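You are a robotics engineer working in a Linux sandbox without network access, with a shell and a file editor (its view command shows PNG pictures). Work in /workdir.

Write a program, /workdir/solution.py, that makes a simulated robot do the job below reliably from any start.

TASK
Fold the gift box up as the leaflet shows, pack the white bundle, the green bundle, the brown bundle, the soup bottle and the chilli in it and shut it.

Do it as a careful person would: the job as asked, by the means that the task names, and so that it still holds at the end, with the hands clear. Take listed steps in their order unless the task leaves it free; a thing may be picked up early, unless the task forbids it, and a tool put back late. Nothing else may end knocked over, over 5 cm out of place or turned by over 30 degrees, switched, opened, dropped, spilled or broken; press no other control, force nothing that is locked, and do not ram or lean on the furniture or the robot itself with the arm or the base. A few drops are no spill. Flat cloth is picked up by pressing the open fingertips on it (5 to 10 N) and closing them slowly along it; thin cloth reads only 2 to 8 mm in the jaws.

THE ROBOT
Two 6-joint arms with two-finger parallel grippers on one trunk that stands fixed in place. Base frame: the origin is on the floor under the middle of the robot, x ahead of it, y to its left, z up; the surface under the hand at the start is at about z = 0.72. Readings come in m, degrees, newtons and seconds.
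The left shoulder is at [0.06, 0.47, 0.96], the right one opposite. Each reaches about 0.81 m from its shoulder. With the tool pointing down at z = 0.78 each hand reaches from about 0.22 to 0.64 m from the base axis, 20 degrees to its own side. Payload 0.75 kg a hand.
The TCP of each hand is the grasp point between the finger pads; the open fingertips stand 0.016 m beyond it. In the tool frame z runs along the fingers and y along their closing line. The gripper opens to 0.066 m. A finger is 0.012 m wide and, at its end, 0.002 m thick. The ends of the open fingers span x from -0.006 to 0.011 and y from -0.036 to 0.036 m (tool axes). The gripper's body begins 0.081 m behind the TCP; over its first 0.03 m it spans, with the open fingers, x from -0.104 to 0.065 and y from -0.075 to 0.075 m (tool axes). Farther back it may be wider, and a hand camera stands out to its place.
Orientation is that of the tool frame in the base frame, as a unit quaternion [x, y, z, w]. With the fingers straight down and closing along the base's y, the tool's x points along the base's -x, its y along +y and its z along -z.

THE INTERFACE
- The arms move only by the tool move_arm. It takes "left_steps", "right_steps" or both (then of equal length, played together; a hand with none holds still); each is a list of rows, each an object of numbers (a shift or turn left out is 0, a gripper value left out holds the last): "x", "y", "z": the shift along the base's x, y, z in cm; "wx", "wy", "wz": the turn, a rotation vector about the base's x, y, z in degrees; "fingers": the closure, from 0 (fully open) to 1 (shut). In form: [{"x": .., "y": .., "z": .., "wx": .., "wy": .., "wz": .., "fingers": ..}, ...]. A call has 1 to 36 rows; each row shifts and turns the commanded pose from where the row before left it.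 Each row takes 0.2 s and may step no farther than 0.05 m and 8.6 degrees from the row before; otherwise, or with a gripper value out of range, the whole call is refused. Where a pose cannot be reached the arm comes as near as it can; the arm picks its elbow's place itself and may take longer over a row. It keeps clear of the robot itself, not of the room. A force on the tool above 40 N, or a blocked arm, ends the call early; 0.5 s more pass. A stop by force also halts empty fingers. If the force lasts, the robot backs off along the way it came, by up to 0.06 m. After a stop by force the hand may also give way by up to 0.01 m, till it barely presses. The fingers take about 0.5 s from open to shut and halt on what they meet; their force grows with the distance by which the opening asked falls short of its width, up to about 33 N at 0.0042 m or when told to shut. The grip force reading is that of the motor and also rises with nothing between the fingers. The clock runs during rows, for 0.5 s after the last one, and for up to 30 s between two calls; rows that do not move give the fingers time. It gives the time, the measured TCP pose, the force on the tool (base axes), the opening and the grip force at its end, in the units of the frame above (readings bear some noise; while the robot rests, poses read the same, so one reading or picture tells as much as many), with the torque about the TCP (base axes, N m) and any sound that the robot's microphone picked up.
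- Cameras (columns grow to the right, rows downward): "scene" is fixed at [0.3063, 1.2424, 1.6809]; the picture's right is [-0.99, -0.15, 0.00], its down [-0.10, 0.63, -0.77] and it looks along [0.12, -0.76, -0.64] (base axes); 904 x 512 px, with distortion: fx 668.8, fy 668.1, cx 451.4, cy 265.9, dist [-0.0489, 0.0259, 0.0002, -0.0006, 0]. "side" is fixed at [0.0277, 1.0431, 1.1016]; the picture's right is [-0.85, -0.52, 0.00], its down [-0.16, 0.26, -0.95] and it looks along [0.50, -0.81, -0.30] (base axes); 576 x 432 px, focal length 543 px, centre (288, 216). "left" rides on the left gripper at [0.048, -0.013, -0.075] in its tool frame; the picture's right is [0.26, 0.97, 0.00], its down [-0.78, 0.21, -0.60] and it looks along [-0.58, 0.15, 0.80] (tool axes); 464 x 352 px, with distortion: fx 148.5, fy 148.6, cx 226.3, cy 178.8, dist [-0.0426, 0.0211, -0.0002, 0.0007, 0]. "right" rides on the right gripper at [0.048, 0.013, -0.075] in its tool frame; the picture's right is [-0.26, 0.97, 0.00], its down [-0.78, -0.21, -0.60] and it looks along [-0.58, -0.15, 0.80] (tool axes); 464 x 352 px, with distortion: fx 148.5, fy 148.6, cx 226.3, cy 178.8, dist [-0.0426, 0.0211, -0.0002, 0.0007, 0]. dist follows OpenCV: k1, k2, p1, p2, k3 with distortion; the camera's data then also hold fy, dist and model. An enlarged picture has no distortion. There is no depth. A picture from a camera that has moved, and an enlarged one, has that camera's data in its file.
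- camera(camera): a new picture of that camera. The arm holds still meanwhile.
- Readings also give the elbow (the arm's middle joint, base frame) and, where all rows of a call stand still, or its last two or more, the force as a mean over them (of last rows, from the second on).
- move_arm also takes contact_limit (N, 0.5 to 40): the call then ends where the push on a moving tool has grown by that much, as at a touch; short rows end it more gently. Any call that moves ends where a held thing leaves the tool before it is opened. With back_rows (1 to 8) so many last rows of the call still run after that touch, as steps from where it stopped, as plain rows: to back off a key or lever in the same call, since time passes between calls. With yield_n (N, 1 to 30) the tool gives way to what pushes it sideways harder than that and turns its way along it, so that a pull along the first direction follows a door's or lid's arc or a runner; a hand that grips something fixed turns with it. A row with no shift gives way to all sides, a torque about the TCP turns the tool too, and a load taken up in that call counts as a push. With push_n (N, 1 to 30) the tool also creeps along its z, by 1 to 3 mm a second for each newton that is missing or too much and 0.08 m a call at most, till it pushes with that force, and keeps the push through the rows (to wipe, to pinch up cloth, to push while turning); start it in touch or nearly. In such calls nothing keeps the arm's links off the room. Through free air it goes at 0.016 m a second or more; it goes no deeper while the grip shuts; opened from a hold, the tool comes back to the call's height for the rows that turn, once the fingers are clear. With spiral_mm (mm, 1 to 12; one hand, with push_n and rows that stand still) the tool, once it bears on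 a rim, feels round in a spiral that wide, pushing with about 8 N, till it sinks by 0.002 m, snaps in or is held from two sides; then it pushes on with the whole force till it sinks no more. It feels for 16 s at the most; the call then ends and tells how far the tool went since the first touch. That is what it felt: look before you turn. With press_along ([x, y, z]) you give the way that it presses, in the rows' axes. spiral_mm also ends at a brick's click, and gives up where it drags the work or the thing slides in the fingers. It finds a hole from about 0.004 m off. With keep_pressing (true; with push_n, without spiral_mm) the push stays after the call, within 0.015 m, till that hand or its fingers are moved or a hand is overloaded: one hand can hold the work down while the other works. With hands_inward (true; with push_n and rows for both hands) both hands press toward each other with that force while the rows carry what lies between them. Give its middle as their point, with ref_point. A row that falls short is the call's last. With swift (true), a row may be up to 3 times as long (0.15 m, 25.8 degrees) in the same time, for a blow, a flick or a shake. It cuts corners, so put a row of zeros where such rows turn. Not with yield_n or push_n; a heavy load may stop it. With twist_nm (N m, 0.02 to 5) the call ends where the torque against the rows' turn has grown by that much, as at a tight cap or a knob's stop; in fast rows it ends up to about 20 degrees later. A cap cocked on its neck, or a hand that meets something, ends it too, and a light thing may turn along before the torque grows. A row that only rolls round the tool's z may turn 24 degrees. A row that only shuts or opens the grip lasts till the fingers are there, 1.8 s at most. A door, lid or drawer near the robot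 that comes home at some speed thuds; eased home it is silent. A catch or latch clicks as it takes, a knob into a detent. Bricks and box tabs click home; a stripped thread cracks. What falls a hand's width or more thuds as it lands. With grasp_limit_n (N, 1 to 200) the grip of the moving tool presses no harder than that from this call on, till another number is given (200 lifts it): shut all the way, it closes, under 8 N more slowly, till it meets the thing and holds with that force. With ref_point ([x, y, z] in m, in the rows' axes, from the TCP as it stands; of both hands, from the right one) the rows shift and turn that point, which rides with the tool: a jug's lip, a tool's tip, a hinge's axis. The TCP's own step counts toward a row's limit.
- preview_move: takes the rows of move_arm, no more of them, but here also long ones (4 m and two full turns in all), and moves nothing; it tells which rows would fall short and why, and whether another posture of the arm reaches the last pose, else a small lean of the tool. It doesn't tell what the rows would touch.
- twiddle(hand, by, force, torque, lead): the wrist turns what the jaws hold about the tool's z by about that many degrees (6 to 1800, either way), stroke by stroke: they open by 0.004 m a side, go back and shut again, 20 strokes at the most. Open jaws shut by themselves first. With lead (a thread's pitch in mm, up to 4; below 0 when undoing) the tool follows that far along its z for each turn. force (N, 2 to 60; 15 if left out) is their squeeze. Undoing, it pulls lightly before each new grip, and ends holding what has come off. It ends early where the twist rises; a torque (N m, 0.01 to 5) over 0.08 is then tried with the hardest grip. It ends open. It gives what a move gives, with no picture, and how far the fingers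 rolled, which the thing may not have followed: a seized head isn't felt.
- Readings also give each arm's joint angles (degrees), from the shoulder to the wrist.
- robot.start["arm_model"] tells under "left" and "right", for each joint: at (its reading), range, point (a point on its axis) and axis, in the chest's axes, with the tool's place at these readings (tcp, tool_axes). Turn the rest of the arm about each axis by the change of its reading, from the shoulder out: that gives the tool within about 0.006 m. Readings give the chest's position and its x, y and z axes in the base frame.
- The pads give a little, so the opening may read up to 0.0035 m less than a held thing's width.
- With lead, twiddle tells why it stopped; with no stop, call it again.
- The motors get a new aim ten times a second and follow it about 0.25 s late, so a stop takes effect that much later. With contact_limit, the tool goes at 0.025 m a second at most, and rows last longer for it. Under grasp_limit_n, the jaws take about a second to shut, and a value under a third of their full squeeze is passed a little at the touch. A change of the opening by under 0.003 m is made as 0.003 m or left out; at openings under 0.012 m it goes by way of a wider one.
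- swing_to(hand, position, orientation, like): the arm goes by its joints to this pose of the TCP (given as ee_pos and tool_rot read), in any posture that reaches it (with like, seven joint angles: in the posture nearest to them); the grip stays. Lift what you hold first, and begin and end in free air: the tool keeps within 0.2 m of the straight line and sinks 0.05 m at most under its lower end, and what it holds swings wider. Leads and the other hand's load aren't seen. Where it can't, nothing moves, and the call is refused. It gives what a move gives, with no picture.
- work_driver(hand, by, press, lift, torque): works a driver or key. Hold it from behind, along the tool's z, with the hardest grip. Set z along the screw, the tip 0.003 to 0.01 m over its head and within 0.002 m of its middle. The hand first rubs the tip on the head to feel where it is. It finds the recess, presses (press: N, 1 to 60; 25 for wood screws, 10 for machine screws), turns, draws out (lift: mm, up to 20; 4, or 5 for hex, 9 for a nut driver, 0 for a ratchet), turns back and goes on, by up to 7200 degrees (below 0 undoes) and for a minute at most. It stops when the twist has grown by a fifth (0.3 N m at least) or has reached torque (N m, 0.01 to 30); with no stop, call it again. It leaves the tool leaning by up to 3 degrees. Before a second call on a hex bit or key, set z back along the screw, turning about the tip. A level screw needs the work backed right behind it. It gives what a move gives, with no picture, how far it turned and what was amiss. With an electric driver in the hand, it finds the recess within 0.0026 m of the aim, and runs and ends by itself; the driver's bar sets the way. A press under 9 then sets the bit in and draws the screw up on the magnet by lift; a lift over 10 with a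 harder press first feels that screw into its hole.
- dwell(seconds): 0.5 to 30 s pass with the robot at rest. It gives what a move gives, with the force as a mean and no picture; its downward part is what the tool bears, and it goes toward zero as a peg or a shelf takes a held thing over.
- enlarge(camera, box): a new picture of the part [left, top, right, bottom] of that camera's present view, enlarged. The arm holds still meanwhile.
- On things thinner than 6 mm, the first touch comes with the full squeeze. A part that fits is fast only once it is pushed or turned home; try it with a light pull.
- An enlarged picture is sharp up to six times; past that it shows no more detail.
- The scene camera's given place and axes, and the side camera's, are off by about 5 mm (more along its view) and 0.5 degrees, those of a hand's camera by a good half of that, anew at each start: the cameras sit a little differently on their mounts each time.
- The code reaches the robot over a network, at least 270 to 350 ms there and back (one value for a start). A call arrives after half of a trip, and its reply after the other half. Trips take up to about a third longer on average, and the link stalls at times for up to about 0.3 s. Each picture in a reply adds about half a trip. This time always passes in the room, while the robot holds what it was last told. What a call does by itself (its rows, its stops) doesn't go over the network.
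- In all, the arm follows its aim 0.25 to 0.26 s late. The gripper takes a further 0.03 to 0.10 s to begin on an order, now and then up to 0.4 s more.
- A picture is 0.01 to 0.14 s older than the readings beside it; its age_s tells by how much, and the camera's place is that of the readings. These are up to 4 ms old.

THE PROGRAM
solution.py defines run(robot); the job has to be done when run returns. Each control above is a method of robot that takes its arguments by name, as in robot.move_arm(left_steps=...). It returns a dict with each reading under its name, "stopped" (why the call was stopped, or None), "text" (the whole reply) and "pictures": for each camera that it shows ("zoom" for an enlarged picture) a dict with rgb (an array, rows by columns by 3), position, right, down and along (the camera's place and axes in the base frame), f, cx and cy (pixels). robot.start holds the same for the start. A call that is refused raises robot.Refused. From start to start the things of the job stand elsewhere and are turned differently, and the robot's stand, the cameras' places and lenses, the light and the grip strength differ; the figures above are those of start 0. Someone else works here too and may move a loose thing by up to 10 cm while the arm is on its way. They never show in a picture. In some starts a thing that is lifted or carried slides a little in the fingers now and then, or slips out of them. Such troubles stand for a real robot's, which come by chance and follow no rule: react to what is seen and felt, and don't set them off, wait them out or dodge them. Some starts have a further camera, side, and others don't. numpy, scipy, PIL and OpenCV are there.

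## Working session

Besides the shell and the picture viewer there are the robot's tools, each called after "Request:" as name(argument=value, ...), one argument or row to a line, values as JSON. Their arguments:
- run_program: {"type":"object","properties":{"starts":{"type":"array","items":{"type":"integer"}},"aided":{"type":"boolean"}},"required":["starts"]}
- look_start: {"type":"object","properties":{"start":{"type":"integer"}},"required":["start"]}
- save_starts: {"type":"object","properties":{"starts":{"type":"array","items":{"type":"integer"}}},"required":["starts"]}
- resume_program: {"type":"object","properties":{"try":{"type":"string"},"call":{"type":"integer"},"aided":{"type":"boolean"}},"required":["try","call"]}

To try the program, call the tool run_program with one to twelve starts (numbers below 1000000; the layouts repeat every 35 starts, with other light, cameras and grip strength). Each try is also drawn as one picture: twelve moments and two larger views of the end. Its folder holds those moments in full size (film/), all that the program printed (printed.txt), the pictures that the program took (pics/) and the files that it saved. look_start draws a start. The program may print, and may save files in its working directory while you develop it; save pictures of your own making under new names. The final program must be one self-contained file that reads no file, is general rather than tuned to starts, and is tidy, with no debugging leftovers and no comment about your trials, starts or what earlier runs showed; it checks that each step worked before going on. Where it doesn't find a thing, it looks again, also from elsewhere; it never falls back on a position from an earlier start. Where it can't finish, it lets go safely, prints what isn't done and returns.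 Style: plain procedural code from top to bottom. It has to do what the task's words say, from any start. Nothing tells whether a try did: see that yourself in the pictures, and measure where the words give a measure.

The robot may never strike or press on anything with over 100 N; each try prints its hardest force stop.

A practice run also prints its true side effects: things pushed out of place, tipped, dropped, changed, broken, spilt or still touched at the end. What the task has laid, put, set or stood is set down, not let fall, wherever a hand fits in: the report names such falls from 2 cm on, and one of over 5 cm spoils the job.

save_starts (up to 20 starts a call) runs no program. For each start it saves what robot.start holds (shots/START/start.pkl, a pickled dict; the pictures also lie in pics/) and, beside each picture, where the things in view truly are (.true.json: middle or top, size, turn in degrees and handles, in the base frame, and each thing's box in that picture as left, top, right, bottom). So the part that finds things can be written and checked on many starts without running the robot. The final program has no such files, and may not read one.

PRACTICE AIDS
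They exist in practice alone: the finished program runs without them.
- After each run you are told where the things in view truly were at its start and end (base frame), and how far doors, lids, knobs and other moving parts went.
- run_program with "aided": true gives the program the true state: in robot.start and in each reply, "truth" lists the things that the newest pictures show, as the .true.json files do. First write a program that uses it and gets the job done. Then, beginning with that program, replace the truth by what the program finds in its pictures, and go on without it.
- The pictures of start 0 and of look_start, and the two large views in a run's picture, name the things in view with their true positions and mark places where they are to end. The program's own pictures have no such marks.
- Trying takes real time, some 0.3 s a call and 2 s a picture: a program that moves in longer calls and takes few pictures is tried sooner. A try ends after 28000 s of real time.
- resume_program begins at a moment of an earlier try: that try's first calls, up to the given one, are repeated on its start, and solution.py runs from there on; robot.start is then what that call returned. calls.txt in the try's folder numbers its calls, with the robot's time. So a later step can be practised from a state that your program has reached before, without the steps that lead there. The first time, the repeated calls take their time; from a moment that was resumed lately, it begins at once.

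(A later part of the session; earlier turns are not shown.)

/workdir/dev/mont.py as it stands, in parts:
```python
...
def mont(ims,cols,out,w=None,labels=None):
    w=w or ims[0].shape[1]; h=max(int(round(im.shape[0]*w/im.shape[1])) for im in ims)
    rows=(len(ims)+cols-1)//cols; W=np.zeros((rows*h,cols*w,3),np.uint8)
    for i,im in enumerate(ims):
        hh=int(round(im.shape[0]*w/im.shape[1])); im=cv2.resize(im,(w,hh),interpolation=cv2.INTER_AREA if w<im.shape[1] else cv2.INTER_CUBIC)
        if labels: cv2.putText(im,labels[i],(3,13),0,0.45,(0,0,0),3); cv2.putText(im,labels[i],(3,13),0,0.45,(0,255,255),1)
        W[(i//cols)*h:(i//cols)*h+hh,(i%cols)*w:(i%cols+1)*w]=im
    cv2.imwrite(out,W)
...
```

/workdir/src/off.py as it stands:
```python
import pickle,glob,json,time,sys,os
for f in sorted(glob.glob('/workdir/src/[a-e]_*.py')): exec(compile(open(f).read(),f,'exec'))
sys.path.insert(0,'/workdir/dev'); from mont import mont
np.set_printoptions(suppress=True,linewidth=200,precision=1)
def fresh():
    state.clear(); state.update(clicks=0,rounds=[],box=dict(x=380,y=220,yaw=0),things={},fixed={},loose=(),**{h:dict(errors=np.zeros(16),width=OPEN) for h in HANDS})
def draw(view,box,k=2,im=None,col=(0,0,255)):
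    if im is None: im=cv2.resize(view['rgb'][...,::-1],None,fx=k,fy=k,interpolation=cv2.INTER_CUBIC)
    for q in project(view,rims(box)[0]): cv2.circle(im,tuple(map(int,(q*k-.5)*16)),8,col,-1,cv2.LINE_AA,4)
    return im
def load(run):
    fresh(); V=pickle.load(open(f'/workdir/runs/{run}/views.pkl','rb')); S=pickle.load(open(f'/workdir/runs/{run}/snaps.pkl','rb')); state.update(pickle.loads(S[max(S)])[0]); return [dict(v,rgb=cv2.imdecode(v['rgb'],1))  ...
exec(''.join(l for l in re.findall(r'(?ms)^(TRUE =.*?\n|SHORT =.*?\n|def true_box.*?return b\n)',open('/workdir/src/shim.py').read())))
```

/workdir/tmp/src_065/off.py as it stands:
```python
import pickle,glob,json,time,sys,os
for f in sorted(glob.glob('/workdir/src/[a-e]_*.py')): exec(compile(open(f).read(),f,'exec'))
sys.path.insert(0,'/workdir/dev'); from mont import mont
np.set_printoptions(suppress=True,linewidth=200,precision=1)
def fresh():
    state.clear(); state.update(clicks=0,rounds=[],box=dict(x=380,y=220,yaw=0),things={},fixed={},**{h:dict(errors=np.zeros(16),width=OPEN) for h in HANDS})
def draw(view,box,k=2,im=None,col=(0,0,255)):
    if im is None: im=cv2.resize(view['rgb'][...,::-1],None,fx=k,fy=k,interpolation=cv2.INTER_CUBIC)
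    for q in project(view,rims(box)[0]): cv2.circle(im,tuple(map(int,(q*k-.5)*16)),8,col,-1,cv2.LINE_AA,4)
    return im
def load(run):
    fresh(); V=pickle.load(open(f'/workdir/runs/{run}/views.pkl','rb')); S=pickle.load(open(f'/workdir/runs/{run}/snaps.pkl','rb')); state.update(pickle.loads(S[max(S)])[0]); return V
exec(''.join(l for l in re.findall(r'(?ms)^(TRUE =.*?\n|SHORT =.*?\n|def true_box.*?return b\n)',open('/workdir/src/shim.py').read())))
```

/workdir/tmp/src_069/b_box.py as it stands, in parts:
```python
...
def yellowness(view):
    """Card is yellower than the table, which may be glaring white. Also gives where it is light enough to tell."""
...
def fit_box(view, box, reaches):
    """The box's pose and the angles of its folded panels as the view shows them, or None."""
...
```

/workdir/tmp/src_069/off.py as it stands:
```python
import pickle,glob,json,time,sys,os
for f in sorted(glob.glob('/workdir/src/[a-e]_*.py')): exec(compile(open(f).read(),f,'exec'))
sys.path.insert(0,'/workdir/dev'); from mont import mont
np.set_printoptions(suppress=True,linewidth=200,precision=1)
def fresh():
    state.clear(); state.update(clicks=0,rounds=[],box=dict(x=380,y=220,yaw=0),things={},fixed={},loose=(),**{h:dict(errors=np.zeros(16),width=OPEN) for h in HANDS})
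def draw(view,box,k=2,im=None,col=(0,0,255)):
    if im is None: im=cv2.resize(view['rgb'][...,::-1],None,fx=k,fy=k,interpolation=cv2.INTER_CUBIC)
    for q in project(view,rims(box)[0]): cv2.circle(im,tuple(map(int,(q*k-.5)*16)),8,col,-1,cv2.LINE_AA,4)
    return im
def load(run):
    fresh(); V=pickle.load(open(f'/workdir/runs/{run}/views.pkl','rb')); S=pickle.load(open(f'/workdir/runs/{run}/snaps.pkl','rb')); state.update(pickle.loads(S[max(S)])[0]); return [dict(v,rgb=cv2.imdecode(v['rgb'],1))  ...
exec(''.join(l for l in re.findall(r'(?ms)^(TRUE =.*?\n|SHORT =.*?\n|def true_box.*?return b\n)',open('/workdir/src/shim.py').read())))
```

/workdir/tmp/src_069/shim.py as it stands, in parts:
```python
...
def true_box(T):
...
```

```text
truly, at the start (base frame, m): gift box middle [0.366, 0.159, 0.721], turned 23.0 degrees; white bundle middle [0.544, -0.19, 0.73], turned 97.0 degrees; gift box inside top [0.365, 0.16, 0.723], turned 23.0 degrees; green bundle middle [0.352, -0.169, 0.73], turned -40.0 degrees; brown bundle middle [0.381, -0.38, 0.73], turned 87.0 degrees; soup bottle middle [0.466, -0.219, 0.732], turned -100.0 degrees; chilli middle [0.521, -0.347, 0.733], turned -7.0 degrees; gift box front wall middle [0.409, 0.059, 0.721], turned to -0.0 degrees (shut 90.0, open 0.0); gift box left front ear middle [0.291, 0.009, 0.721], turned to -0.0 degrees (shut 90.0, open 0.0); gift box wall top middle [0.42, 0.032, 0.721], turned to -0.0 degrees (shut 90.0, open 0.0); gift box inner wall middle [0.432, 0.005, 0.721], turned to -0.0 degrees (shut 90.0, open 0.0); gift box left side middle [0.248, 0.108, 0.721], turned to 0.0 degrees (shut 90.0, open 0.0); gift box right front ear middle [0.526, 0.11, 0.721], turned to -0.0 degrees (shut 90.0, open 0.0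); gift box left back ear middle [0.206, 0.207, 0.721], turned to 0.0 degrees (shut 90.0, open 0.0); gift box right side middle [0.484, 0.209, 0.721], turned to 0.0 degrees (shut 90.0, open 0.0); gift box back wall middle [0.324, 0.258, 0.721], turned to -0.0 degrees (shut 90.0, open 0.0)
truly, at the end (base frame, m): gift box middle [0.395, -0.06, 0.721], turned -1.0 degrees; white bundle middle [0.397, -0.105, 0.733], turned 179.0 degrees; gift box inside top [0.395, -0.058, 0.723], turned -1.0 degrees; green bundle middle [0.396, -0.076, 0.733], turned -1.0 degrees; brown bundle middle [0.391, -0.047, 0.733], turned -2.0 degrees; soup bottle middle [0.427, -0.012, 0.735], turned -1.0 degrees; chilli middle [0.344, -0.008, 0.736], turned 52.0 degrees; gift box wall top middle [0.394, -0.138, 0.774], turned to 90.6 degrees (shut 90.0, open 0.0); gift box front wall middle [0.394, -0.141, 0.748], turned to 89.5 degrees (shut 90.0, open 0.0); gift box inner wall middle [0.394, -0.134, 0.748], turned to 88.6 degrees (shut 90.0, open 0.0); gift box left front ear middle [0.322, -0.137, 0.748], turned to 89.6 degrees (shut 90.0, open 0.0); gift box lid flap middle [0.394, -0.13, 0.749], turned to 86.1 degrees (shut 90.0, open 0.0); gift box right front ear middle [0.466, -0.139, 0.748], turned to 89.6 degrees (shut 90.0, open 0.0); gift box lid middle [0.395, -0.053, 0.773], turned to 93.7 degrees (shut 90.0, open 0.0); gift box left side middle [0.294, -0.058, 0.748], turned to 89.6 degrees (shut 90.0, open 0.0); gift box right lid wing middle [0.491, -0.057, 0.752], turned to 92.9 degrees (shut 90.0, open 0.0)
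truly, parts that move: gift box front wall turns from 90 (shut) to 0 (open) degrees: -0 at the start, -0.1 to 90.5 on the way, 89.5 at the end; gift box left front ear turns from 90 (shut) to 0 (open) degrees: -0 at the start, -65 to 154.2 on the way, 89.6 at the end; gift box wall top turns from 90 (shut) to 0 (open) degrees: -0 at the start, -0.3 to 97.8 on the way, 90.6 at the end; gift box inner wall turns from 90 (shut) to 0 (open) degrees: -0 at the start, -0 to 109.4 on the way, 88.6 at the end; gift box left side turns from 90 (shut) to 0 (open) degrees: 0 at the start, 0 to 156.7 on the way, 89.6 at the end; gift box right front ear turns from 90 (shut) to 0 (open) degrees: -0 at the start, -77 to 155.3 on the way, 89.6 at the end; gift box left back ear turns from 90 (shut) to 0 (open) degrees: 0 at the start, -64.9 to 157.3 on the way, 89.5 at the end; gift box right side turns from 90 (shut) to 0 (open) degrees: 0 at the start, 0 to 160.5 on the way, 89.6 at the end

start 19: the program ran to its end; ended at 2151 s after 898 calls; force stops 0; side effects: none; picture: runs/069_start19/film.png
truly, at the start (base frame, m): gift box middle [0.35, 0.23, 0.721], turned 16.0 degrees; white bundle middle [0.394, -0.033, 0.73], turned 17.0 degrees; gift box inside top [0.35, 0.232, 0.723], turned 16.0 degrees; green bundle middle [0.362, -0.106, 0.73], turned -4.0 degrees; brown bundle middle [0.402, -0.234, 0.73], turned 57.0 degrees; soup bottle middle [0.586, 0.027, 0.732], turned -14.0 degrees; chilli middle [0.52, -0.135, 0.733], turned 33.0 degrees; gift box front wall middle [0.38, 0.126, 0.721], turned to -0.0 degrees (shut 90.0, open 0.0); gift box wall top middle [0.388, 0.097, 0.721], turned to -0.0 degrees (shut 90.0, open 0.0); gift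 box right side middle [0.473, 0.266, 0.721], turned to 0.0 degrees (shut 90.0, open 0.0); gift box left side middle [0.227, 0.195, 0.721], turned to 0.0 degrees (shut 90.0, open 0.0); gift box back wall middle [0.32, 0.334, 0.721], turned to -0.0 degrees (shut 90.0, open 0.0); gift box inner wall middle [0.396, 0.069, 0.721], turned to -0.0 degrees (shut 90.0, open 0.0); gift box right front ear middle [0.503, 0.162, 0.721], turned to -0.0 degrees (shut 90.0, open 0.0); gift box left front ear middle [0.257, 0.092, 0.721], turned to -0.0 degrees (shut 90.0, open 0.0); gift box right back ear middle [0.444, 0.369, 0.721], turned to 0.0 degrees (shut 90.0, open 0.0)
truly, at the end (base frame, m): gift box middle [0.391, -0.061, 0.721], turned 0.0 degrees; white bundle middle [0.389, -0.107, 0.733], turned 179.0 degrees; gift box inside top [0.391, -0.06, 0.723], turned 0.0 degrees; green bundle middle [0.389, -0.08, 0.733], turned -1.0 degrees; brown bundle middle [0.387, -0.05, 0.733], turned 178.0 degrees; soup bottle middle [0.418, -0.013, 0.735], turned -2.0 degrees; chilli middle [0.338, -0.011, 0.736], turned -29.0 degrees; gift box wall top middle [0.39, -0.14, 0.774], turned to 92.8 degrees (shut 90.0, open 0.0); gift box front wall middle [0.39, -0.143, 0.748], turned to 89.5 degrees (shut 90.0, open 0.0); gift box left front ear middle [0.318, -0.139, 0.748], turned to 89.6 degrees (shut 90.0, open 0.0); gift box lid flap middle [0.39, -0.132, 0.753], turned to 87.5 degrees (shut 90.0, open 0.0); gift box inner wall middle [0.39, -0.136, 0.748], turned to 86.4 degrees (shut 90.0, open 0.0); gift box right front ear middle [0.462, -0.141, 0.748], turned to 89.6 degrees (shut 90.0, open 0.0); gift box lid middle [0.391, -0.054, 0.775], turned to 92.2 degrees (shut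 90.0, open 0.0); gift box left lid wing middle [0.295, -0.057, 0.754], turned to 92.8 degrees (shut 90.0, open 0.0); gift box left side middle [0.289, -0.061, 0.748], turned to 89.6 degrees (shut 90.0, open 0.0)
truly, parts that move: gift box front wall turns from 90 (shut) to 0 (open) degrees: -0 at the start, -0.1 to 90.5 on the way, 89.5 at the end; gift box wall top turns from 90 (shut) to 0 (open) degrees: -0 at the start, -0.2 to 97.8 on the way, 92.8 at the end; gift box right side turns from 90 (shut) to 0 (open) degrees: 0 at the start, 0 to 160.5 on the way, 89.6 at the end; gift box left side turns from 90 (shut) to 0 (open) degrees: 0 at the start, 0 to 155.7 on the way, 89.6 at the end; gift box back wall turns from 90 (shut) to 0 (open) degrees: -0 at the start, -0.2 to 90.5 on the way, 87.6 at the end; gift box inner wall turns from 90 (shut) to 0 (open) degrees: -0 at the start, -0 to 109.4 on the way, 86.4 at the end; gift box right front ear turns from 90 (shut) to 0 (open) degrees: -0 at the start, -77.1 to 154.3 on the way, 89.6 at the end; gift box left front ear turns from 90 (shut) to 0 (open) degrees: -0 at the start, -62 to 155.6 on the way, 89.6 at the end

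start 35: the program ran to its end; ended at 2401 s after 1035 calls; force stops 0; side effects: none; picture: runs/069_start35/film.png
truly, at the start (base frame, m): gift box middle [0.428, 0.296, 0.721], turned -25.0 degrees; white bundle middle [0.436, -0.002, 0.73], turned -22.0 degrees; gift box inside top [0.429, 0.297, 0.723], turned -25.0 degrees; green bundle middle [0.61, -0.14, 0.73], turned -101.0 degrees; brown bundle middle [0.433, -0.108, 0.73], turned 0.0 degrees; soup bottle middle [0.397, -0.23, 0.732], turned -173.0 degrees; chilli middle [0.51, -0.209, 0.733], turned -7.0 degrees; gift box inner wall middle [0.359, 0.143, 0.721], turned to -0.0 degrees (shut 90.0, open 0.0); gift box wall top middle [0.371, 0.17, 0.721], turned to -0.0 degrees (shut 90.0, open 0.0); gift box front wall middle [0.383, 0.197, 0.721], turned to -0.0 degrees (shut 90.0, open 0.0); gift box left front ear middle [0.267, 0.251, 0.721], turned to -0.0 degrees (shut 90.0, open 0.0); gift box right front ear middle [0.5, 0.145, 0.721], turned to -0.0 degrees (shut 90.0, open 0.0); gift box left side middle [0.312, 0.349, 0.721], turned to 0.0 degrees (shut 90.0, open 0.0); gift box right side middle [0.545, 0.242, 0.721], turned to 0.0 degrees (shut 90.0, open 0.0); gift box back wall middle [0.473, 0.394, 0.721], turned to -0.0 degrees (shut 90.0, open 0.0); gift box left back ear middle [0.357, 0.447, 0.721], turned to 0.0 degrees (shut 90.0, open 0.0)
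truly, at the end (base frame, m): gift box middle [0.401, -0.062, 0.721], turned 0.0 degrees; white bundle middle [0.402, -0.111, 0.733], turned 1.0 degrees; gift box inside top [0.401, -0.061, 0.723], turned 0.0 degrees; green bundle middle [0.397, -0.081, 0.733], turned -178.0 degrees; brown bundle middle [0.403, -0.052, 0.733], turned 1.0 degrees; soup bottle middle [0.426, -0.016, 0.735], turned -1.0 degrees; chilli middle [0.349, -0.013, 0.736], turned -133.0 degrees; gift box wall top middle [0.402, -0.141, 0.774], turned to 91.8 degrees (shut 90.0, open 0.0); gift box front wall middle [0.402, -0.144, 0.748], turned to 89.5 degrees (shut 90.0, open 0.0); gift box left front ear middle [0.33, -0.141, 0.748], turned to 89.6 degrees (shut 90.0, open 0.0); gift box inner wall middle [0.402, -0.137, 0.748], turned to 87.4 degrees (shut 90.0, open 0.0); gift box lid flap middle [0.402, -0.133, 0.746], turned to 85.6 degrees (shut 90.0, open 0.0); gift box right front ear middle [0.474, -0.14, 0.748], turned to 89.6 degrees (shut 90.0, open 0.0); gift box lid middle [0.401, -0.056, 0.771], turned to 94.2 degrees (shut 90.0, open 0.0); gift box left side middle [0.3, -0.063, 0.748], turned to 89.6 degrees (shut 90.0, open 0.0); gift box left lid wing middle [0.305, -0.059, 0.751], turned to 92.5 degrees (shut 90.0, open 0.0)
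truly, parts that move: gift box inner wall turns from 90 (shut) to 0 (open) degrees: -0 at the start, -0 to 109.3 on the way, 87.4 at the end; gift box wall top turns from 90 (shut) to 0 (open) degrees: -0 at the start, -0.2 to 97.6 on the way, 91.8 at the end; gift box front wall turns from 90 (shut) to 0 (open) degrees: -0 at the start, -0.1 to 90.5 on the way, 89.5 at the end; gift box left front ear turns from 90 (shut) to 0 (open) degrees: -0 at the start, -75.1 to 155.9 on the way, 89.6 at the end; gift box right front ear turns from 90 (shut) to 0 (open) degrees: -0 at the start, -76.3 to 155.2 on the way, 89.6 at the end; gift box left side turns from 90 (shut) to 0 (open) degrees: 0 at the start, 0 to 159.9 on the way, 89.6 at the end; gift box right side turns from 90 (shut) to 0 (open) degrees: 0 at the start, 0 to 160.3 on the way, 89.6 at the end; gift box back wall turns from 90 (shut) to 0 (open) degrees: -0 at the start, -0.4 to 90.5 on the way, 88.1 at the end

start 37: the program ran to its end; ended at 1970 s after 863 calls; force stops 0; side effects: none; picture: runs/069_start37/film.png
truly, at the start (base frame, m): gift box middle [0.309, 0.152, 0.721], turned 11.0 degrees; white bundle middle [0.321, -0.154, 0.73], turned -4.0 degrees; gift box inside top [0.309, 0.154, 0.723], turned 11.0 degrees; green bundle middle [0.528, -0.316, 0.73], turned -142.0 degrees; brown bundle middle [0.289, -0.232, 0.73], turned 11.0 degrees; soup bottle middle [0.495, -0.049, 0.732], turned -139.0 degrees; chilli middle [0.272, -0.36, 0.733], turned -158.0 degrees; gift box right front ear middle [0.455, 0.072, 0.721], turned to -0.0 degrees (shut 90.0, open 0.0); gift box front wall middle [0.33, 0.046, 0.721], turned to -0.0 degrees (shut 90.0,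 open 0.0); gift box wall top middle [0.336, 0.017, 0.721], turned to -0.0 degrees (shut 90.0, open 0.0); gift box inner wall middle [0.341, -0.012, 0.721], turned to -0.0 degrees (shut 90.0, open 0.0); gift box right side middle [0.435, 0.177, 0.721], turned to 0.0 degrees (shut 90.0, open 0.0); gift box left front ear middle [0.204, 0.022, 0.721], turned to -0.0 degrees (shut 90.0, open 0.0); gift box right back ear middle [0.414, 0.283, 0.721], turned to 0.0 degrees (shut 90.0, open 0.0); gift box back wall middle [0.288, 0.259, 0.721], turned to -0.0 degrees (shut 90.0, open 0.0); gift box left side middle [0.183, 0.128, 0.721], turned to 0.0 degrees (shut 90.0, open 0.0)
truly, at the end (base frame, m): gift box middle [0.392, -0.065, 0.721], turned -1.0 degrees; white bundle middle [0.389, -0.121, 0.734], turned -2.0 degrees; gift box inside top [0.392, -0.063, 0.723], turned -1.0 degrees; green bundle middle [0.392, -0.085, 0.733], turned -1.0 degrees; brown bundle middle [0.391, -0.053, 0.733], turned 179.0 degrees; soup bottle middle [0.42, -0.017, 0.735], turned -2.0 degrees; chilli middle [0.343, -0.012, 0.736], turned -102.0 degrees; gift box wall top middle [0.39, -0.144, 0.775], turned to 86.9 degrees (shut 90.0, open 0.0); gift box front wall middle [0.39, -0.147, 0.748], turned to 89.5 degrees (shut 90.0, open 0.0); gift box inner wall middle [0.39, -0.14, 0.749], turned to 92.3 degrees (shut 90.0, open 0.0); gift box left front ear middle [0.318, -0.142, 0.748], turned to 89.6 degrees (shut 90.0, open 0.0); gift box lid flap middle [0.39, -0.135, 0.749], turned to 86.3 degrees (shut 90.0, open 0.0); gift box right front ear middle [0.462, -0.145, 0.748], turned to 89.6 degrees (shut 90.0, open 0.0); gift box lid middle [0.392, -0.058, 0.773], turned to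 93.5 degrees (shut 90.0, open 0.0); gift box left side middle [0.29, -0.062, 0.748], turned to 89.6 degrees (shut 90.0, open 0.0); gift box right lid wing middle [0.488, -0.063, 0.752], turned to 92.5 degrees (shut 90.0, open 0.0)
truly, parts that move: gift box right front ear turns from 90 (shut) to 0 (open) degrees: -0 at the start, -76.6 to 154 on the way, 89.6 at the end; gift box front wall turns from 90 (shut) to 0 (open) degrees: -0 at the start, -0.1 to 90.5 on the way, 89.5 at the end; gift box wall top turns from 90 (shut) to 0 (open) degrees: -0 at the start, -0.3 to 97.7 on the way, 86.9 at the end; gift box inner wall turns from 90 (shut) to 0 (open) degrees: -0 at the start, -0 to 109.4 on the way, 92.3 at the end; gift box right side turns from 90 (shut) to 0 (open) degrees: 0 at the start, 0 to 160.4 on the way, 89.6 at the end; gift box left front ear turns from 90 (shut) to 0 (open) degrees: -0 at the start, -66.1 to 156 on the way, 89.6 at the end; gift box right back ear turns from 90 (shut) to 0 (open) degrees: 0 at the start, -76.5 to 155.8 on the way, 89.5 at the end; gift box back wall turns from 90 (shut) to 0 (open) degrees: -0 at the start, -0.4 to 90.5 on the way, 87.7 at the end

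start 39: the program ran to its end; ended at 1730 s after 740 calls; force stops 0; side effects: none; picture: runs/069_start39/film.png
truly, at the start (base frame, m): gift box middle [0.382, 0.235, 0.721], turned 6.0 degrees; white bundle middle [0.452, -0.033, 0.73], turned -3.0 degrees; gift box inside top [0.382, 0.236, 0.723], turned 6.0 degrees; green bundle middle [0.329, -0.1, 0.73], turned 1.0 degrees; brown bundle middle [0.402, -0.261, 0.73], turned 103.0 degrees; soup bottle middle [0.558, -0.122, 0.732], turned 160.0 degrees; chilli middle [0.477, -0.279, 0.733], turned -151.0 degrees; gift box wall top middle [0.397, 0.097, 0.721], turned to -0.0 degrees (shut 90.0, open 0.0); gift box inner wall middle [0.401, 0.068, 0.721], turned to -0.0 degrees (shut 90.0, open 0.0); gift box front wall middle [0.394, 0.127, 0.721], turned to -0.0 degrees (shut 90.0, open 0.0); gift box left front ear middle [0.267, 0.114, 0.721], turned to -0.0 degrees (shut 90.0, open 0.0); gift box left side middle [0.255, 0.22, 0.721], turned to 0.0 degrees (shut 90.0, open 0.0); gift box right front ear middle [0.521, 0.142, 0.721], turned to -0.0 degrees (shut 90.0, open 0.0); gift box right side middle [0.509, 0.249, 0.721], turned to 0.0 degrees (shut 90.0, open 0.0); gift box back wall middle [0.37, 0.342, 0.721], turned to -0.0 degrees (shut 90.0, open 0.0); gift box left back ear middle [0.243, 0.327, 0.721], turned to 0.0 degrees (shut 90.0, open 0.0)
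truly, at the end (base frame, m): gift box middle [0.396, -0.055, 0.721], turned 2.0 degrees; white bundle middle [0.398, -0.099, 0.733], turned 3.0 degrees; gift box inside top [0.396, -0.053, 0.723], turned 2.0 degrees; green bundle middle [0.397, -0.07, 0.733], turned -178.0 degrees; brown bundle middle [0.393, -0.039, 0.733], turned -177.0 degrees; soup bottle middle [0.421, -0.002, 0.735], turned -179.0 degrees; chilli middle [0.341, -0.001, 0.736], turned 90.0 degrees; gift box wall top middle [0.399, -0.134, 0.775], turned to 89.9 degrees (shut 90.0, open 0.0); gift box left front ear middle [0.326, -0.136, 0.748], turned to 89.6 degrees (shut 90.0, open 0.0); gift box front wall middle [0.399, -0.137, 0.748], turned to 89.5 degrees (shut 90.0, open 0.0); gift box inner wall middle [0.399, -0.13, 0.748], turned to 89.3 degrees (shut 90.0, open 0.0); gift box lid flap middle [0.399, -0.125, 0.753], turned to 87.4 degrees (shut 90.0, open 0.0); gift box right front ear middle [0.471, -0.131, 0.748], turned to 89.6 degrees (shut 90.0, open 0.0); gift box lid middle [0.396, -0.048, 0.775], turned to 92.3 degrees (shut 90.0, open 0.0); gift box left lid wing middle [0.3, -0.055, 0.754], turned to 92.4 degrees (shut 90.0, open 0.0); gift box left side middle [0.294, -0.059, 0.748], turned to 89.5 degrees (shut 90.0, open 0.0)
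truly, parts that move: gift box wall top turns from 90 (shut) to 0 (open) degrees: -0 at the start, -0.8 to 96.2 on the way, 89.9 at the end; gift box inner wall turns from 90 (shut) to 0 (open) degrees: -0 at the start, -0 to 109.3 on the way, 89.3 at the end; gift box front wall turns from 90 (shut) to 0 (open) degrees: -0 at the start, -0.1 to 90.5 on the way, 89.5 at the end; gift box left front ear turns from 90 (shut) to 0 (open) degrees: -0 at the start, -67.7 to 156.8 on the way, 89.6 at the end; gift box left side turns from 90 (shut) to 0 (open) degrees: 0 at the start, 0 to 157.5 on the way, 89.5 at the end; gift box right front ear turns from 90 (shut) to 0 (open) degrees: -0 at the start, -76.4 to 155.1 on the way, 89.6 at the end; gift box right side turns from 90 (shut) to 0 (open) degrees: 0 at the start, 0 to 160.3 on the way, 89.5 at the end; gift box back wall turns from 90 (shut) to 0 (open) degrees: -0 at the start, -0.3 to 90.5 on the way, 87.6 at the end

start 40: the program ran to its end; ended at 1797 s after 740 calls; force stops 0; side effects: none; picture: runs/069_start40/film.png
truly, at the start (base frame, m): gift box middle [0.366, 0.239, 0.721], turned -19.0 degrees; white bundle middle [0.366, -0.008, 0.73], turned -3.0 degrees; gift box inside top [0.366, 0.24, 0.723], turned -19.0 degrees; green bundle middle [0.356, -0.128, 0.73], turned -17.0 degrees; brown bundle middle [0.46, -0.283, 0.73], turned 4.0 degrees; soup bottle middle [0.307, -0.263, 0.732], turned 98.0 degrees; chilli middle [0.502, -0.169, 0.733], turned -173.0 degrees; gift box right front ear middle [0.451, 0.095, 0.721], turned to -0.0 degrees (shut 90.0, open 0.0); gift box front wall middle [0.33, 0.137, 0.721], turned to -0.0 degrees (shut 90.0, open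 0.0); gift box wall top middle [0.32, 0.108, 0.721], turned to -0.0 degrees (shut 90.0, open 0.0); gift box inner wall middle [0.31, 0.081, 0.721], turned to -0.0 degrees (shut 90.0, open 0.0); gift box right side middle [0.487, 0.197, 0.721], turned to 0.0 degrees (shut 90.0, open 0.0); gift box left front ear middle [0.209, 0.18, 0.721], turned to -0.0 degrees (shut 90.0, open 0.0); gift box right back ear middle [0.522, 0.298, 0.721], turned to 0.0 degrees (shut 90.0, open 0.0); gift box back wall middle [0.401, 0.341, 0.721], turned to -0.0 degrees (shut 90.0, open 0.0); gift box left side middle [0.245, 0.281, 0.721], turned to 0.0 degrees (shut 90.0, open 0.0)
truly, at the end (base frame, m): gift box middle [0.399, -0.064, 0.721], turned 0.0 degrees; white bundle middle [0.397, -0.111, 0.733], turned 0.0 degrees; gift box inside top [0.399, -0.063, 0.723], turned 0.0 degrees; green bundle middle [0.4, -0.08, 0.733], turned 0.0 degrees; brown bundle middle [0.399, -0.052, 0.733], turned 179.0 degrees; soup bottle middle [0.429, -0.016, 0.735], turned -179.0 degrees; chilli middle [0.347, -0.013, 0.736], turned -115.0 degrees; gift box wall top middle [0.398, -0.143, 0.774], turned to 90.6 degrees (shut 90.0, open 0.0); gift box front wall middle [0.398, -0.146, 0.748], turned to 89.5 degrees (shut 90.0, open 0.0); gift box lid flap middle [0.398, -0.134, 0.754], turned to 87.8 degrees (shut 90.0, open 0.0); gift box inner wall middle [0.398, -0.139, 0.748], turned to 88.6 degrees (shut 90.0, open 0.0); gift box right front ear middle [0.471, -0.143, 0.748], turned to 89.6 degrees (shut 90.0, open 0.0); gift box lid middle [0.399, -0.057, 0.775], turned to 91.9 degrees (shut 90.0, open 0.0); gift box left lid wing middle [0.303, -0.06, 0.755], turned to 92.3 degrees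 (shut 90.0, open 0.0); gift box left side middle [0.297, -0.064, 0.748], turned to 89.5 degrees (shut 90.0, open 0.0); gift box right lid wing middle [0.495, -0.061, 0.755], turned to 93.1 degrees (shut 90.0, open 0.0)
truly, parts that move: gift box right front ear turns from 90 (shut) to 0 (open) degrees: -0 at the start, -77.3 to 154.4 on the way, 89.6 at the end; gift box front wall turns from 90 (shut) to 0 (open) degrees: -0 at the start, -0.1 to 90.5 on the way, 89.5 at the end; gift box wall top turns from 90 (shut) to 0 (open) degrees: -0 at the start, -0.3 to 97.2 on the way, 90.6 at the end; gift box inner wall turns from 90 (shut) to 0 (open) degrees: -0 at the start, -0 to 109.4 on the way, 88.6 at the end; gift box right side turns from 90 (shut) to 0 (open) degrees: 0 at the start, 0 to 160.6 on the way, 89.5 at the end; gift box left front ear turns from 90 (shut) to 0 (open) degrees: -0 at the start, -64.4 to 157 on the way, 89.6 at the end; gift box right back ear turns from 90 (shut) to 0 (open) degrees: 0 at the start, -77.3 to 155.9 on the way, 89.5 at the end; gift box back wall turns from 90 (shut) to 0 (open) degrees: -0 at the start, -0.2 to 90.5 on the way, 87.6 at the end
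```

```bash
cd /workdir; W=260 dev/sum 069; for s in 3 17; do echo "## $s"; grep -n -B14 -m1 TROUBLE runs/069_start$s/out.txt | cut -c1-200; done
```

```text
# 069_start10
551 ! ['heard: click, click']
DONE 814 t1946 {'x': 392, 'y': -63, 'yaw': 0, 'Fr': 90, 'To': 90, 'In': 89, 'Li': 92, 'Fl': 88, 'FFE': 90, 'NS': 90, 'NFE': 90, 'NW': 93, 'Ba': 88}
# 069_start15
635 ! ['stopped in row 6 (left hand): the force on the tool passed its limit at 40 N (the readings are from after the stop); the commanded pose is now the measured one']
TROUBLE 635 Trouble('the left arm was stopped on its way') fold_front_wall:1353 lock_front_wall:1330 hold_wall_top:1320 work:292 move:287 play:1612 play:256 
TROUBLE 657 Trouble("the box can't be seen") fold_front_wall:1350 hold:1063 hover:577 see_box:1622 see_box:566 [299,-263,44,t40] Fr67 To-5 Ba-1 FS81 FFE84
TROUBLE 679 Trouble('the left arm cannot reach where it has to go') fold_front_wall:1350 hold:1063 hover:576 swing:299 [283,-264,41,t36] Fr54 FFE81
FAIL 687 AssertionError() steps:1660 [277,-268,40,t37]
# 069_start16
605 ! ['heard: click, click']
DONE 886 t2076 {'x': 398, 'y': -78, 'yaw': -1, 'Fr': 90, 'To': 92, 'In': 88, 'Li': 93, 'Fl': 87, 'FFE': 90, 'NS': 90, 'NFE': 90, 'NW': 93, 'Ba': 87}
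# 069_start17
630 ! ['heard: click, click']
673 ! ["left hand out of reach, approached as far as the arm can: row 1 (row 1: the arm would meet the robot's body; short by 0.005 m and 0.0 degrees)"]
TROUBLE 673 Trouble('the left arm was stopped on its way') raise_wings_and_flap:1361 pry:1142 work:292 move:287 play:1612 play:256 
695 ! ["left hand out of reach, approached as far as the arm can: row 1 (row 1: the arm would meet the robot's body; short by 0.004 m and 0.0 degrees)"]
TROUBLE 695 Trouble('the left arm was stopped on its way') raise_wings_and_flap:1361 pry:1142 work:292 move:287 play:1612 play:256 
717 ! ["left hand out of reach, approached as far as the arm can: row 1 (row 1: the arm would meet the robot's body; short by 0.004 m and 0.0 degrees)"]
TROUBLE 717 Trouble('the left arm was stopped on its way') raise_wings_and_flap:1361 pry:1142 work:292 move:287 play:1612 play:256 
FAIL 725 AssertionError() steps:1660 
# 069_start18
520 ! ['heard: click, click']
DONE 800 t1929 {'x': 395, 'y': -60, 'yaw': -1, 'Fr': 90, 'To': 91, 'In': 89, 'Li': 94, 'Fl': 86, 'FFE': 90, 'NS': 90, 'NFE': 90, 'NW': 94, 'Ba': 87}
# 069_start19
636 ! ['heard: click, click']
DONE 898 t2150 {'x': 391, 'y': -61, 'yaw': 0, 'Fr': 90, 'To': 93, 'In': 86, 'Li': 92, 'Fl': 88, 'FFE': 90, 'NS': 90, 'NFE': 90, 'NW': 93, 'Ba': 88}
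# 069_start3
418 ! ["left hand out of reach, approached as far as the arm can: row 8 (row 8: the arm would meet the robot's body; short by 0.005 m and 0.0 degrees)"]
TROUBLE 418 Trouble('the left arm was stopped on its way') raise_sides_and_back_ears:1241 slide:1088 hover:576 swing:303 play:1612 play:256 [394,151,9,t0]
427 ! ["left hand out of reach, approached as far as the arm can: row 30 (row 30: the arm would meet the robot's body; short by 0.005 m and 2.0 degrees)"]
TROUBLE 427 Trouble('the left arm was stopped on its way') raise_sides_and_back_ears:1241 slide:1088 hover:576 swing:303 play:1612 play:256 
436 ! ["left hand out of reach, approached as far as the arm can: row 30 (row 30: the arm would meet the robot's body; short by 0.004 m and 2.0 degrees)"]
TROUBLE 436 Trouble('the left arm was stopped on its way') raise_sides_and_back_ears:1241 slide:1088 hover:576 swing:303 play:1612 play:256 
FAIL 444 AssertionError() steps:1660 
# 069_start35
710 ! ['heard: click, click']
DONE 1035 t2401 {'x': 401, 'y': -62, 'yaw': 0, 'Fr': 90, 'To': 92, 'In': 87, 'Li': 94, 'Fl': 86, 'FFE': 90, 'NS': 90, 'NFE': 90, 'NW': 92, 'Ba': 88}
# 069_start37
598 ! ['heard: click, click']
DONE 863 t1970 {'x': 392, 'y': -65, 'yaw': -1, 'Fr': 90, 'To': 87, 'In': 92, 'Li': 94, 'Fl': 86, 'FFE': 90, 'NS': 90, 'NFE': 90, 'NW': 92, 'Ba': 87}
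# 069_start39
442 ! ['heard: click, click']
DONE 740 t1730 {'x': 396, 'y': -55, 'yaw': 2, 'Fr': 90, 'To': 90, 'In': 89, 'Li': 92, 'Fl': 87, 'FFE': 90, 'NS': 90, 'NFE': 90, 'NW': 92, 'Ba': 87}
# 069_start40
478 ! ['heard: click, click']
DONE 740 t1797 {'x': 399, 'y': -64, 'yaw': 0, 'Fr': 90, 'To': 91, 'In': 89, 'Li': 92, 'Fl': 88, 'FFE': 90, 'NS': 90, 'NFE': 90, 'NW': 92, 'Ba': 87}
# 069_start9
527 ! ['heard: click, click']
DONE 792 t1913 {'x': 389, 'y': -62, 'yaw': -1, 'Fr': 90, 'To': 90, 'In': 89, 'Li': 92, 'Fl': 88, 'FFE': 90, 'NS': 90, 'NFE': 90, 'NW': 93, 'Ba': 87}
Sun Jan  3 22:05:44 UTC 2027
## 3
80-392 pry:20 L(130 44 0.6) e(2 -1 -1) f(-2 1 -18) w64.8 
81-393 pry:21 L(129 43 0.7) e(1 -1 -1) f(-2 1 -18) w55.6 [396,151,8,t0]
82-394 pry:25 L(131 43 0.7) e(2 -1 1) f(-3 2 -19) w52.2 
83-395 pry:29 L(127 42 17.9) e(1 0 1) f(-3 2 -17) w50.0 [395,151,8,t0] FS38
84-404 pry:16 see l 219/0.85 [ 1.6  0.8 -0.7] 
85-407 pry:19 L(-128 0 1.3) e(-1 0 0) f(1 -1 -1) w64.0 [391,152,8,t0]
86-408 pry:20 L(-128 0 -0.9) e(0 1 -1) f(0 0 -19) w64.4 
87-409 pry:21 L(-126 0 -0.6) e(2 1 -1) f(0 -1 -20) w59.8 [390,152,8,t0]
88-410 pry:25 L(-126 0 -0.6) e(0 0 0) f(0 -1 -22) w59.5 
89-411 pry:25 L(-128 0 -1.1) e(-2 -1 0) f(1 0 -21) w55.3 
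90-412 pry:29 L(-124 0 17.0) e(0 0 0) f(0 0 -20) w50.4 [391,151,9,t0] FS14 NS40
91-== raise_sides_and_back_ears 413 t978
92-416 slide:6 see l 55/0.92 [-280.3  385.3   -9.4] 
93-418 ! ["left hand out of reach, approached as far as the arm can: row 8 (row 8: the arm would meet the robot's body; short by 0.005 m and 0.0 degrees)"]
94:TROUBLE 418 Trouble('the left arm was stopped on its way') raise_sides_and_back_ears:1241 slide:1088 hover:576 swing:303 play:1612 play:256 [394,151,9,t0]
## 17
244-652 slide:6 see l 210/1.00 [ 0.6 -2.1 -0.5] NBE81/84
245-655 pry:16 see l 216/0.94 [ 0.2 -0.2 -0.5] 
246-658 pry:19 L(119 238 2.3) e(1 -2 1) f(-1 1 0) w56.0 
247-659 pry:20 L(121 237 0.9) e(2 -1 0) f(-1 1 -19) w56.6 
248-660 pry:21 L(119 236 0.7) e(0 -2 -1) f(-1 1 -18) w48.5 [381,-60,1,t0]
249-661 pry:25 L(119 236 0.5) e(0 0 0) f(-2 2 -18) w48.5 
250-662 pry:25 L(121 236 0.3) e(2 0 0) f(-1 1 -20) w45.6 
251-663 pry:29 L(117 236 16.4) e(0 0 1) f(-4 2 -18) w42.2 FW38
252-667 pry:16 see l 333/0.93 [ 1.3 -1.9  0.4] NBE80/84
253-670 pry:19 L(-120 239 1.5) e(-1 -1 0) f(0 0 0) w56.2 [379,-60,1,t0]
254-671 pry:20 L(-119 239 1.6) e(0 0 1) f(0 -1 -23) w56.2 
255-672 pry:21 L(-119 239 1.5) e(1 0 1) f(1 -1 -23) w50.8 [378,-60,2,t0]
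256-673 ! ["left hand out of reach, approached as far as the arm can: row 1 (row 1: the arm would meet the robot's body; short by 0.005 m and 0.0 degrees)"]
257-673 pry:25 L(-119 239 1.5) e(0 0 0) f(0 0 0) w50.8 
258:TROUBLE 673 Trouble('the left arm was stopped on its way') raise_wings_and_flap:1361 pry:1142 work:292 move:287 play:1612 play:256 
```

```bash
cd /workdir; grep " cal " runs/069_start*/out.txt | cut -c1-150; echo; grep " see " runs/069_start3/out.txt | cut -c1-90; echo; grep -n -B34 -A8 -m1 TROUBLE runs/069_start15/out.txt | cut -d- -f2- | cut -c1-170
```

```text
runs/069_start10/out.txt:39 cal 2.1 [6, 6] [429.  312.1  25.4] [2.  3.1 0. ] [-1.3  1.   0.1] [ 0.2 -1.9  0.6]
runs/069_start10/out.txt:313 cal 1.2 [12, 12] [395.8  77.4   5.9] [ -31.2 -231.6    0. ] [-1.4  1.1 -0.2] [-0.1 -1.8  0.3]
runs/069_start15/out.txt:39 cal 1.2 [6, 5] [422.8 272.6   4.8] [2.8 5.6 0. ] [1.2 2.  0.2] [ 2.  -1.   0.1]
runs/069_start15/out.txt:284 cal 1.2 [12, 11] [394.9  89.6   4.3] [3.9 4.6 0. ] [ 1.1  1.8 -0.5] [ 1.6 -0.9 -0.2]
runs/069_start16/out.txt:39 cal 1.2 [6, 6] [381.9 344.9  12.2] [-1.1  4.9  0. ] [-0.2  1.5  1.5] [-3.6 -1.4  4.6]
runs/069_start16/out.txt:291 cal 0.9 [12, 11] [396.9  81.5   5. ] [-0.1  1.5  0. ] [-0.7  1.3  1.6] [-3.8 -1.3  4.9]
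runs/069_start17/out.txt:77 cal 1.1 [6, 4] [388.1 232.   25.7] [12.1  1.   0. ] [-0.6  1.2  4.5] [-2.1  0.4  3.2]
runs/069_start17/out.txt:305 cal 1.5 [12, 11] [396.   84.4   6.6] [13.   0.4  0. ] [-1.1  1.   3.8] [-2.3  0.4  3.5]
runs/069_start18/out.txt:39 cal 0.9 [6, 6] [369.6 157.   22.7] [ 3.6 -2.   0. ] [ 3.5  1.6 -3.2] [ 0.9 -2.9 -0.1]
runs/069_start18/out.txt:245 cal 1.1 [12, 11] [395.   80.    4.9] [ 2. -5.  0.] [ 3.   1.4 -3.8] [ 0.7 -2.7 -0.3]
runs/069_start19/out.txt:39 cal 1.7 [6, 6] [351.1 234.5  16.5] [1.1 4.5 0. ] [-0.   1.4  0. ] [ 0.6  0.1 -0.6]
runs/069_start19/out.txt:331 cal 1.5 [12, 11] [402.7  80.4   4.4] [4.7 0.4 0. ] [-0.3  1.2  0.4] [ 0.7 -0.1 -1.3]
runs/069_start3/out.txt:39 cal 1.2 [6, 6] [451.6 144.2  16.9] [ 7.6 -7.8  0. ] [5.5 1.1 1.5] [ 1.  -3.  -0.8]
runs/069_start3/out.txt:285 cal 3.8 [12, 11] [405.8  77.5   5.3] [ 15.8 -13.5   0. ] [ 6.3  0.5 -2.6] [ 1.  -2.6 -0.7]
runs/069_start3/out.txt:359 cal 2.1 [12, 11] [401.4  82.2   5.8] [11.4 -8.8  0. ] [5.2 1.  0.6] [ 0.9 -2.7 -0.6]
runs/069_start35/out.txt:39 cal 1.6 [6, 6] [429.7 292.7 -25.2] [ 1.7 -3.3  0. ] [-3.7  1.5  1.8] [ 3.1  0.8 -2.8]
runs/069_start35/out.txt:340 cal 1.3 [12, 11] [400.4  90.4   4.6] [-0.6 -2.6  0. ] [-3.8  1.2  1.2] [ 3.5  1.  -4. ]
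runs/069_start37/out.txt:39 cal 1.2 [6, 6] [311.6 150.7  10.9] [ 2.6 -1.3  0. ] [ 7.  -3.1 -4.6] [-5.8 -1.8  1.2]
runs/069_start37/out.txt:259 cal 1.3 [12, 11] [396.6  83.2   5.9] [ 3.6 -2.8  0. ] [ 6.7 -3.2 -5. ] [-6.6 -1.5  1. ]
runs/069_start39/out.txt:39 cal 1.4 [6, 6] [388.5 233.1   6.1] [ 6.5 -1.9  0. ] [ 5.3  0.6 -3.5] [-2.9 -2.8  1.1]
runs/069_start39/out.txt:223 cal 1.3 [12, 11] [398.3  85.2   4.6] [ 5.3 -1.8  0. ] [ 5.4  0.7 -4.4] [-2.8 -2.8  0.4]
runs/069_start40/out.txt:39 cal 1.2 [6, 6] [360.4 238.9 -19.4] [-5.6 -0.1  0. ] [-1.1  2.6  2.2] [-3.2 -3.1  2.4]
runs/069_start40/out.txt:245 cal 1.0 [12, 11] [403.1  85.6   4.5] [-3.9 -1.4  0. ] [-0.   2.7  1.4] [-3.3 -2.9  2.2]
runs/069_start9/out.txt:39 cal 0.9 [6, 6] [401.5 112.9  15.3] [2.5 1.9 0. ] [ 0.6 -2.5 -4. ] [ 0.6 -2.  -2.3]
runs/069_start9/out.txt:239 cal 1.1 [12, 11] [397.1  78.9   6.8] [ 3.1 -2.1  0. ] [ 0.5 -2.9 -4.6] [ 0.3 -1.9 -2.2]

146 slide:6 see l 169/0.97 [-0.1  0.8 -1.3] 
149 hold:2 see l 170/0.99 [-0.5  0.1 -1.1] 
164 slide:6 see l 193/0.90 [-0.3  0.8 -0.8] 
173 hold:2 see r 135/1.00 [-2.9  1.6 -0.7] 
179 hold:2 see l 175/0.89 [-0.2  0.5 -0.4] 
192 slide:6 see l 122/0.79 [-1.1  1.1 -0.7] 
195 hold:2 see l 125/0.79 [-1.1  0.7 -0.7] 
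210 slide:6 see l 200/0.92 [-1.   0.5 -1.1] 
367 slide:6 see l 199/0.86 [-0.   0.9 -1.2] 
375 hold:2 see l 198/0.86 [ 0.   1.2 -1.3] 
385 slide:6 see l 115/0.75 [ 2.6  0.2 -1. ] 
388 pry:16 see l 98/0.91 [ 1.4  2.5 -1.1] 
404 pry:16 see l 219/0.85 [ 1.6  0.8 -0.7] 
416 slide:6 see l 55/0.92 [-280.3  385.3   -9.4] 

575 roll_inne:20 R(62 -63 19.7) e(2 0 2) f(0 0 -6) w49.3 [383,-13,0,t0]
576 roll_inne:20 R(62 -62 19.4) e(2 1 3) f(1 1 -8) w49.3 [384,-12,0,t0]
577 roll_inne:20 R(62 -62 19.4) e(2 1 5) f(1 1 -9) w49.3 
578 roll_inne:20 R(62 -62 19.4) e(2 1 7) f(1 1 -11) w49.3 
579 roll_inne:20 R(63 -62 19.4) e(3 1 9) f(1 2 -12) w49.3 FFE91
580 roll_inne:20 R(63 -62 19.3) e(3 2 11) f(1 2 -13) w49.3 FFE90
581 roll_inne:20 R(64 -62 19.2) e(4 2 13) f(1 2 -15) w49.3 [385,-11,0,t0]
582 roll_inne:20 R(64 -61 18.8) e(4 2 15) f(1 2 -15) w49.3 
583 roll_inne:20 R(66 -59 18.0) e(6 4 16) f(0 0 -15) w48.7 [387,-9,0,t0] FFE89
584 roll_inne:20 R(67 -59 17.8) e(7 5 18) f(0 0 -16) w48.7 FFE88
585 roll_inne:22 R(63 -76 17.8) e(3 3 4) f(1 1 -5) w48.4 [383,-27,0,t0] In89
586 roll_inne:23 R(63 -76 17.8) e(3 3 4) f(1 1 -5) w48.4 
590 roll_inne:29 R(63 -66 19.9) e(3 -3 1) f(0 1 -1) w48.7 [383,-18,0,t1] Fr65 To31 In88
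591 roll_inne:17 R(62 -64 20.4) e(2 0 0) f(0 0 -5) w47.7 [383,-9,0,t2] Fr57 To32 In89 Ba2 FFE90
592 roll_inne:20 R(62 -63 18.4) e(2 0 0) f(0 0 -5) w47.7 [383,-8,0,t1] FFE89
593 roll_inne:20 R(63 -62 17.5) e(3 2 1) f(0 0 -5) w47.4 [383,-7,0,t1] Fr58 Ba1
594 roll_inne:20 R(63 -62 17.0) e(3 2 3) f(0 0 -6) w47.4 [383,-6,0,t1]
595 roll_inne:20 R(62 -61 14.6) e(2 3 3) f(0 0 -6) w47.4 [383,-5,0,t0] Fr57 FFE88
596 roll_inne:20 R(63 -60 13.9) e(3 3 4) f(-1 -1 -7) w47.4 Fr58
597 roll_inne:20 R(63 -60 14.0) e(3 4 6) f(0 0 -8) w47.4 
598 roll_inne:20 R(63 -60 13.9) e(3 4 8) f(0 0 -10) w47.4 Fr57
599 roll_inne:20 R(63 -60 13.9) e(3 4 10) f(0 0 -11) w47.4 [383,-4,0,t0] To33 In88
600 roll_inne:20 R(63 -60 13.8) e(3 4 12) f(0 0 -13) w47.7 To34 In87
601 roll_inne:20 R(64 -60 12.5) e(4 3 12) f(0 1 -13) w47.7 [383,-3,1,t1] Fr56 To36 In85 Ba-1
602 roll_inne:22 R(58 -73 9.2) e(-2 6 1) f(0 -1 -1) w42.5 [379,-3,0,t2] Fr39 To45 In74 Ba2 FFE87
603 roll_inne:23 R(58 -73 9.4) e(-2 6 1) f(0 -1 -1) w42.5 
607 roll_inne:29 R(61 -64 14.0) e(1 -1 1) f(0 0 0) w42.5 [382,0,0,t2] Fr47 To38 In73
608 roll_inne:17 R(60 -64 17.7) e(0 -1 -2) f(0 0 -3) w40.3 [382,5,0,t0] Fr46 To46 In42
609 roll_inne:22 R(64 -72 21.8) e(4 7 8) f(1 0 -7) w10.9 [383,-16,-1,t0] Fr80 To12 In18 FS84 FFE88
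610 roll_inne:23 R(64 -72 23.1) e(4 7 9) f(1 0 -8) w8.1 [383,-17,-1,t2] Fr84 To1 In24 Ba-2 FFE89
622 hold_wall:4 see l 180/0.78 [4.2 3.  1.9] 
633 hold_wall:4 see l 179/0.77 [4.5 2.5 1.9] 
635 ! ['stopped in row 6 (left hand): the force on the tool passed its limit at 40 N (the readings are from after the stop); the commanded pose is now the measured one']
635 hold_wall:6 L(-64 -99 115.8) e(0 0 0) f(0 0 0) w0.0 [392,-36,3,t2] Fr90 To-19 In34 FS83 FFE90 NFE90
252:TROUBLE 635 Trouble('the left arm was stopped on its way') fold_front_wall:1353 lock_front_wall:1330 hold_wall_top:1320 work:292 move:287 play:1612 play:256 
636 let_go:5 L(-64 -99 115.6) e(0 -1 1) f(-1 1 0) w0.0 [393,-37,3,t2] To-20
637 let_go:6 L(-61 -98 116.8) e(3 1 2) f(0 0 -1) w14.9 [393,-37,2,t2] To-21 In35
641 let_go:5 R(71 -97 24.2) e(0 0 1) f(0 0 -1) w5.6 [394,-36,2,t1]
642 let_go:6 R(72 -96 24.0) e(1 1 1) f(0 0 0) w21.1 [393,-28,2,t0] Fr71 To-4 In37 FFE86 NFE88
== fold_front_wall 644 t1524
TROUBLE 657 Trouble("the box can't be seen") fold_front_wall:1350 hold:1063 hover:577 see_box:1622 see_box:566 [299,-263,44,t40] Fr67 To-5 Ba-1 FS81 FFE84
658 let_go:5 L(-45 71 284.3) e(0 -3 5) f(1 -1 -4) w66.0 
659 let_go:6 L(-45 71 284.3) e(1 -3 5) f(0 0 -4) w66.0 
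```

```bash
cd /workdir/src; cat > t1.py <<'E'
exec(open('off.py').read())
f0=fit_outline
def fit_outline(*a):
    global Q; r=f0(*a); Q=r[2:]; return r
V=load('069_start3'); ims=[];lab=[]
for v in V:
    if v['n'] in (404,416,159,146):
        b=fit_box(v,v['prior'],(12,5,3)); print(v['n'],Q,b); t=true_box(v['truth']); t['x']+=v['off'][0]; t['y']+=v['off'][1]
        if v['n'] in(416,159):
            ims.append(draw(v,b or t,1.4)); y,u=yellowness(v); ims.append(cv2.applyColorMap(np.clip((y+.15)*600*(u>0),0,255).astype(np.uint8),cv2.COLORMAP_JET)); lab+=[str(v['n'])]*2
mont(ims,2,'/workdir/tmp/m.png',620,lab)
E
python3 t1.py
```

```text
146 (np.int64(169), np.float64(0.9712643678160919)) {'x': np.float64(451.5327574044989), 'y': np.float64(144.86393542171137), 'yaw': np.float64(16.727456419742335)}
159 (np.int64(115), np.float64(0.7371794871794872)) None
416 (np.int64(109), np.float64(0.7266666666666667)) None
```

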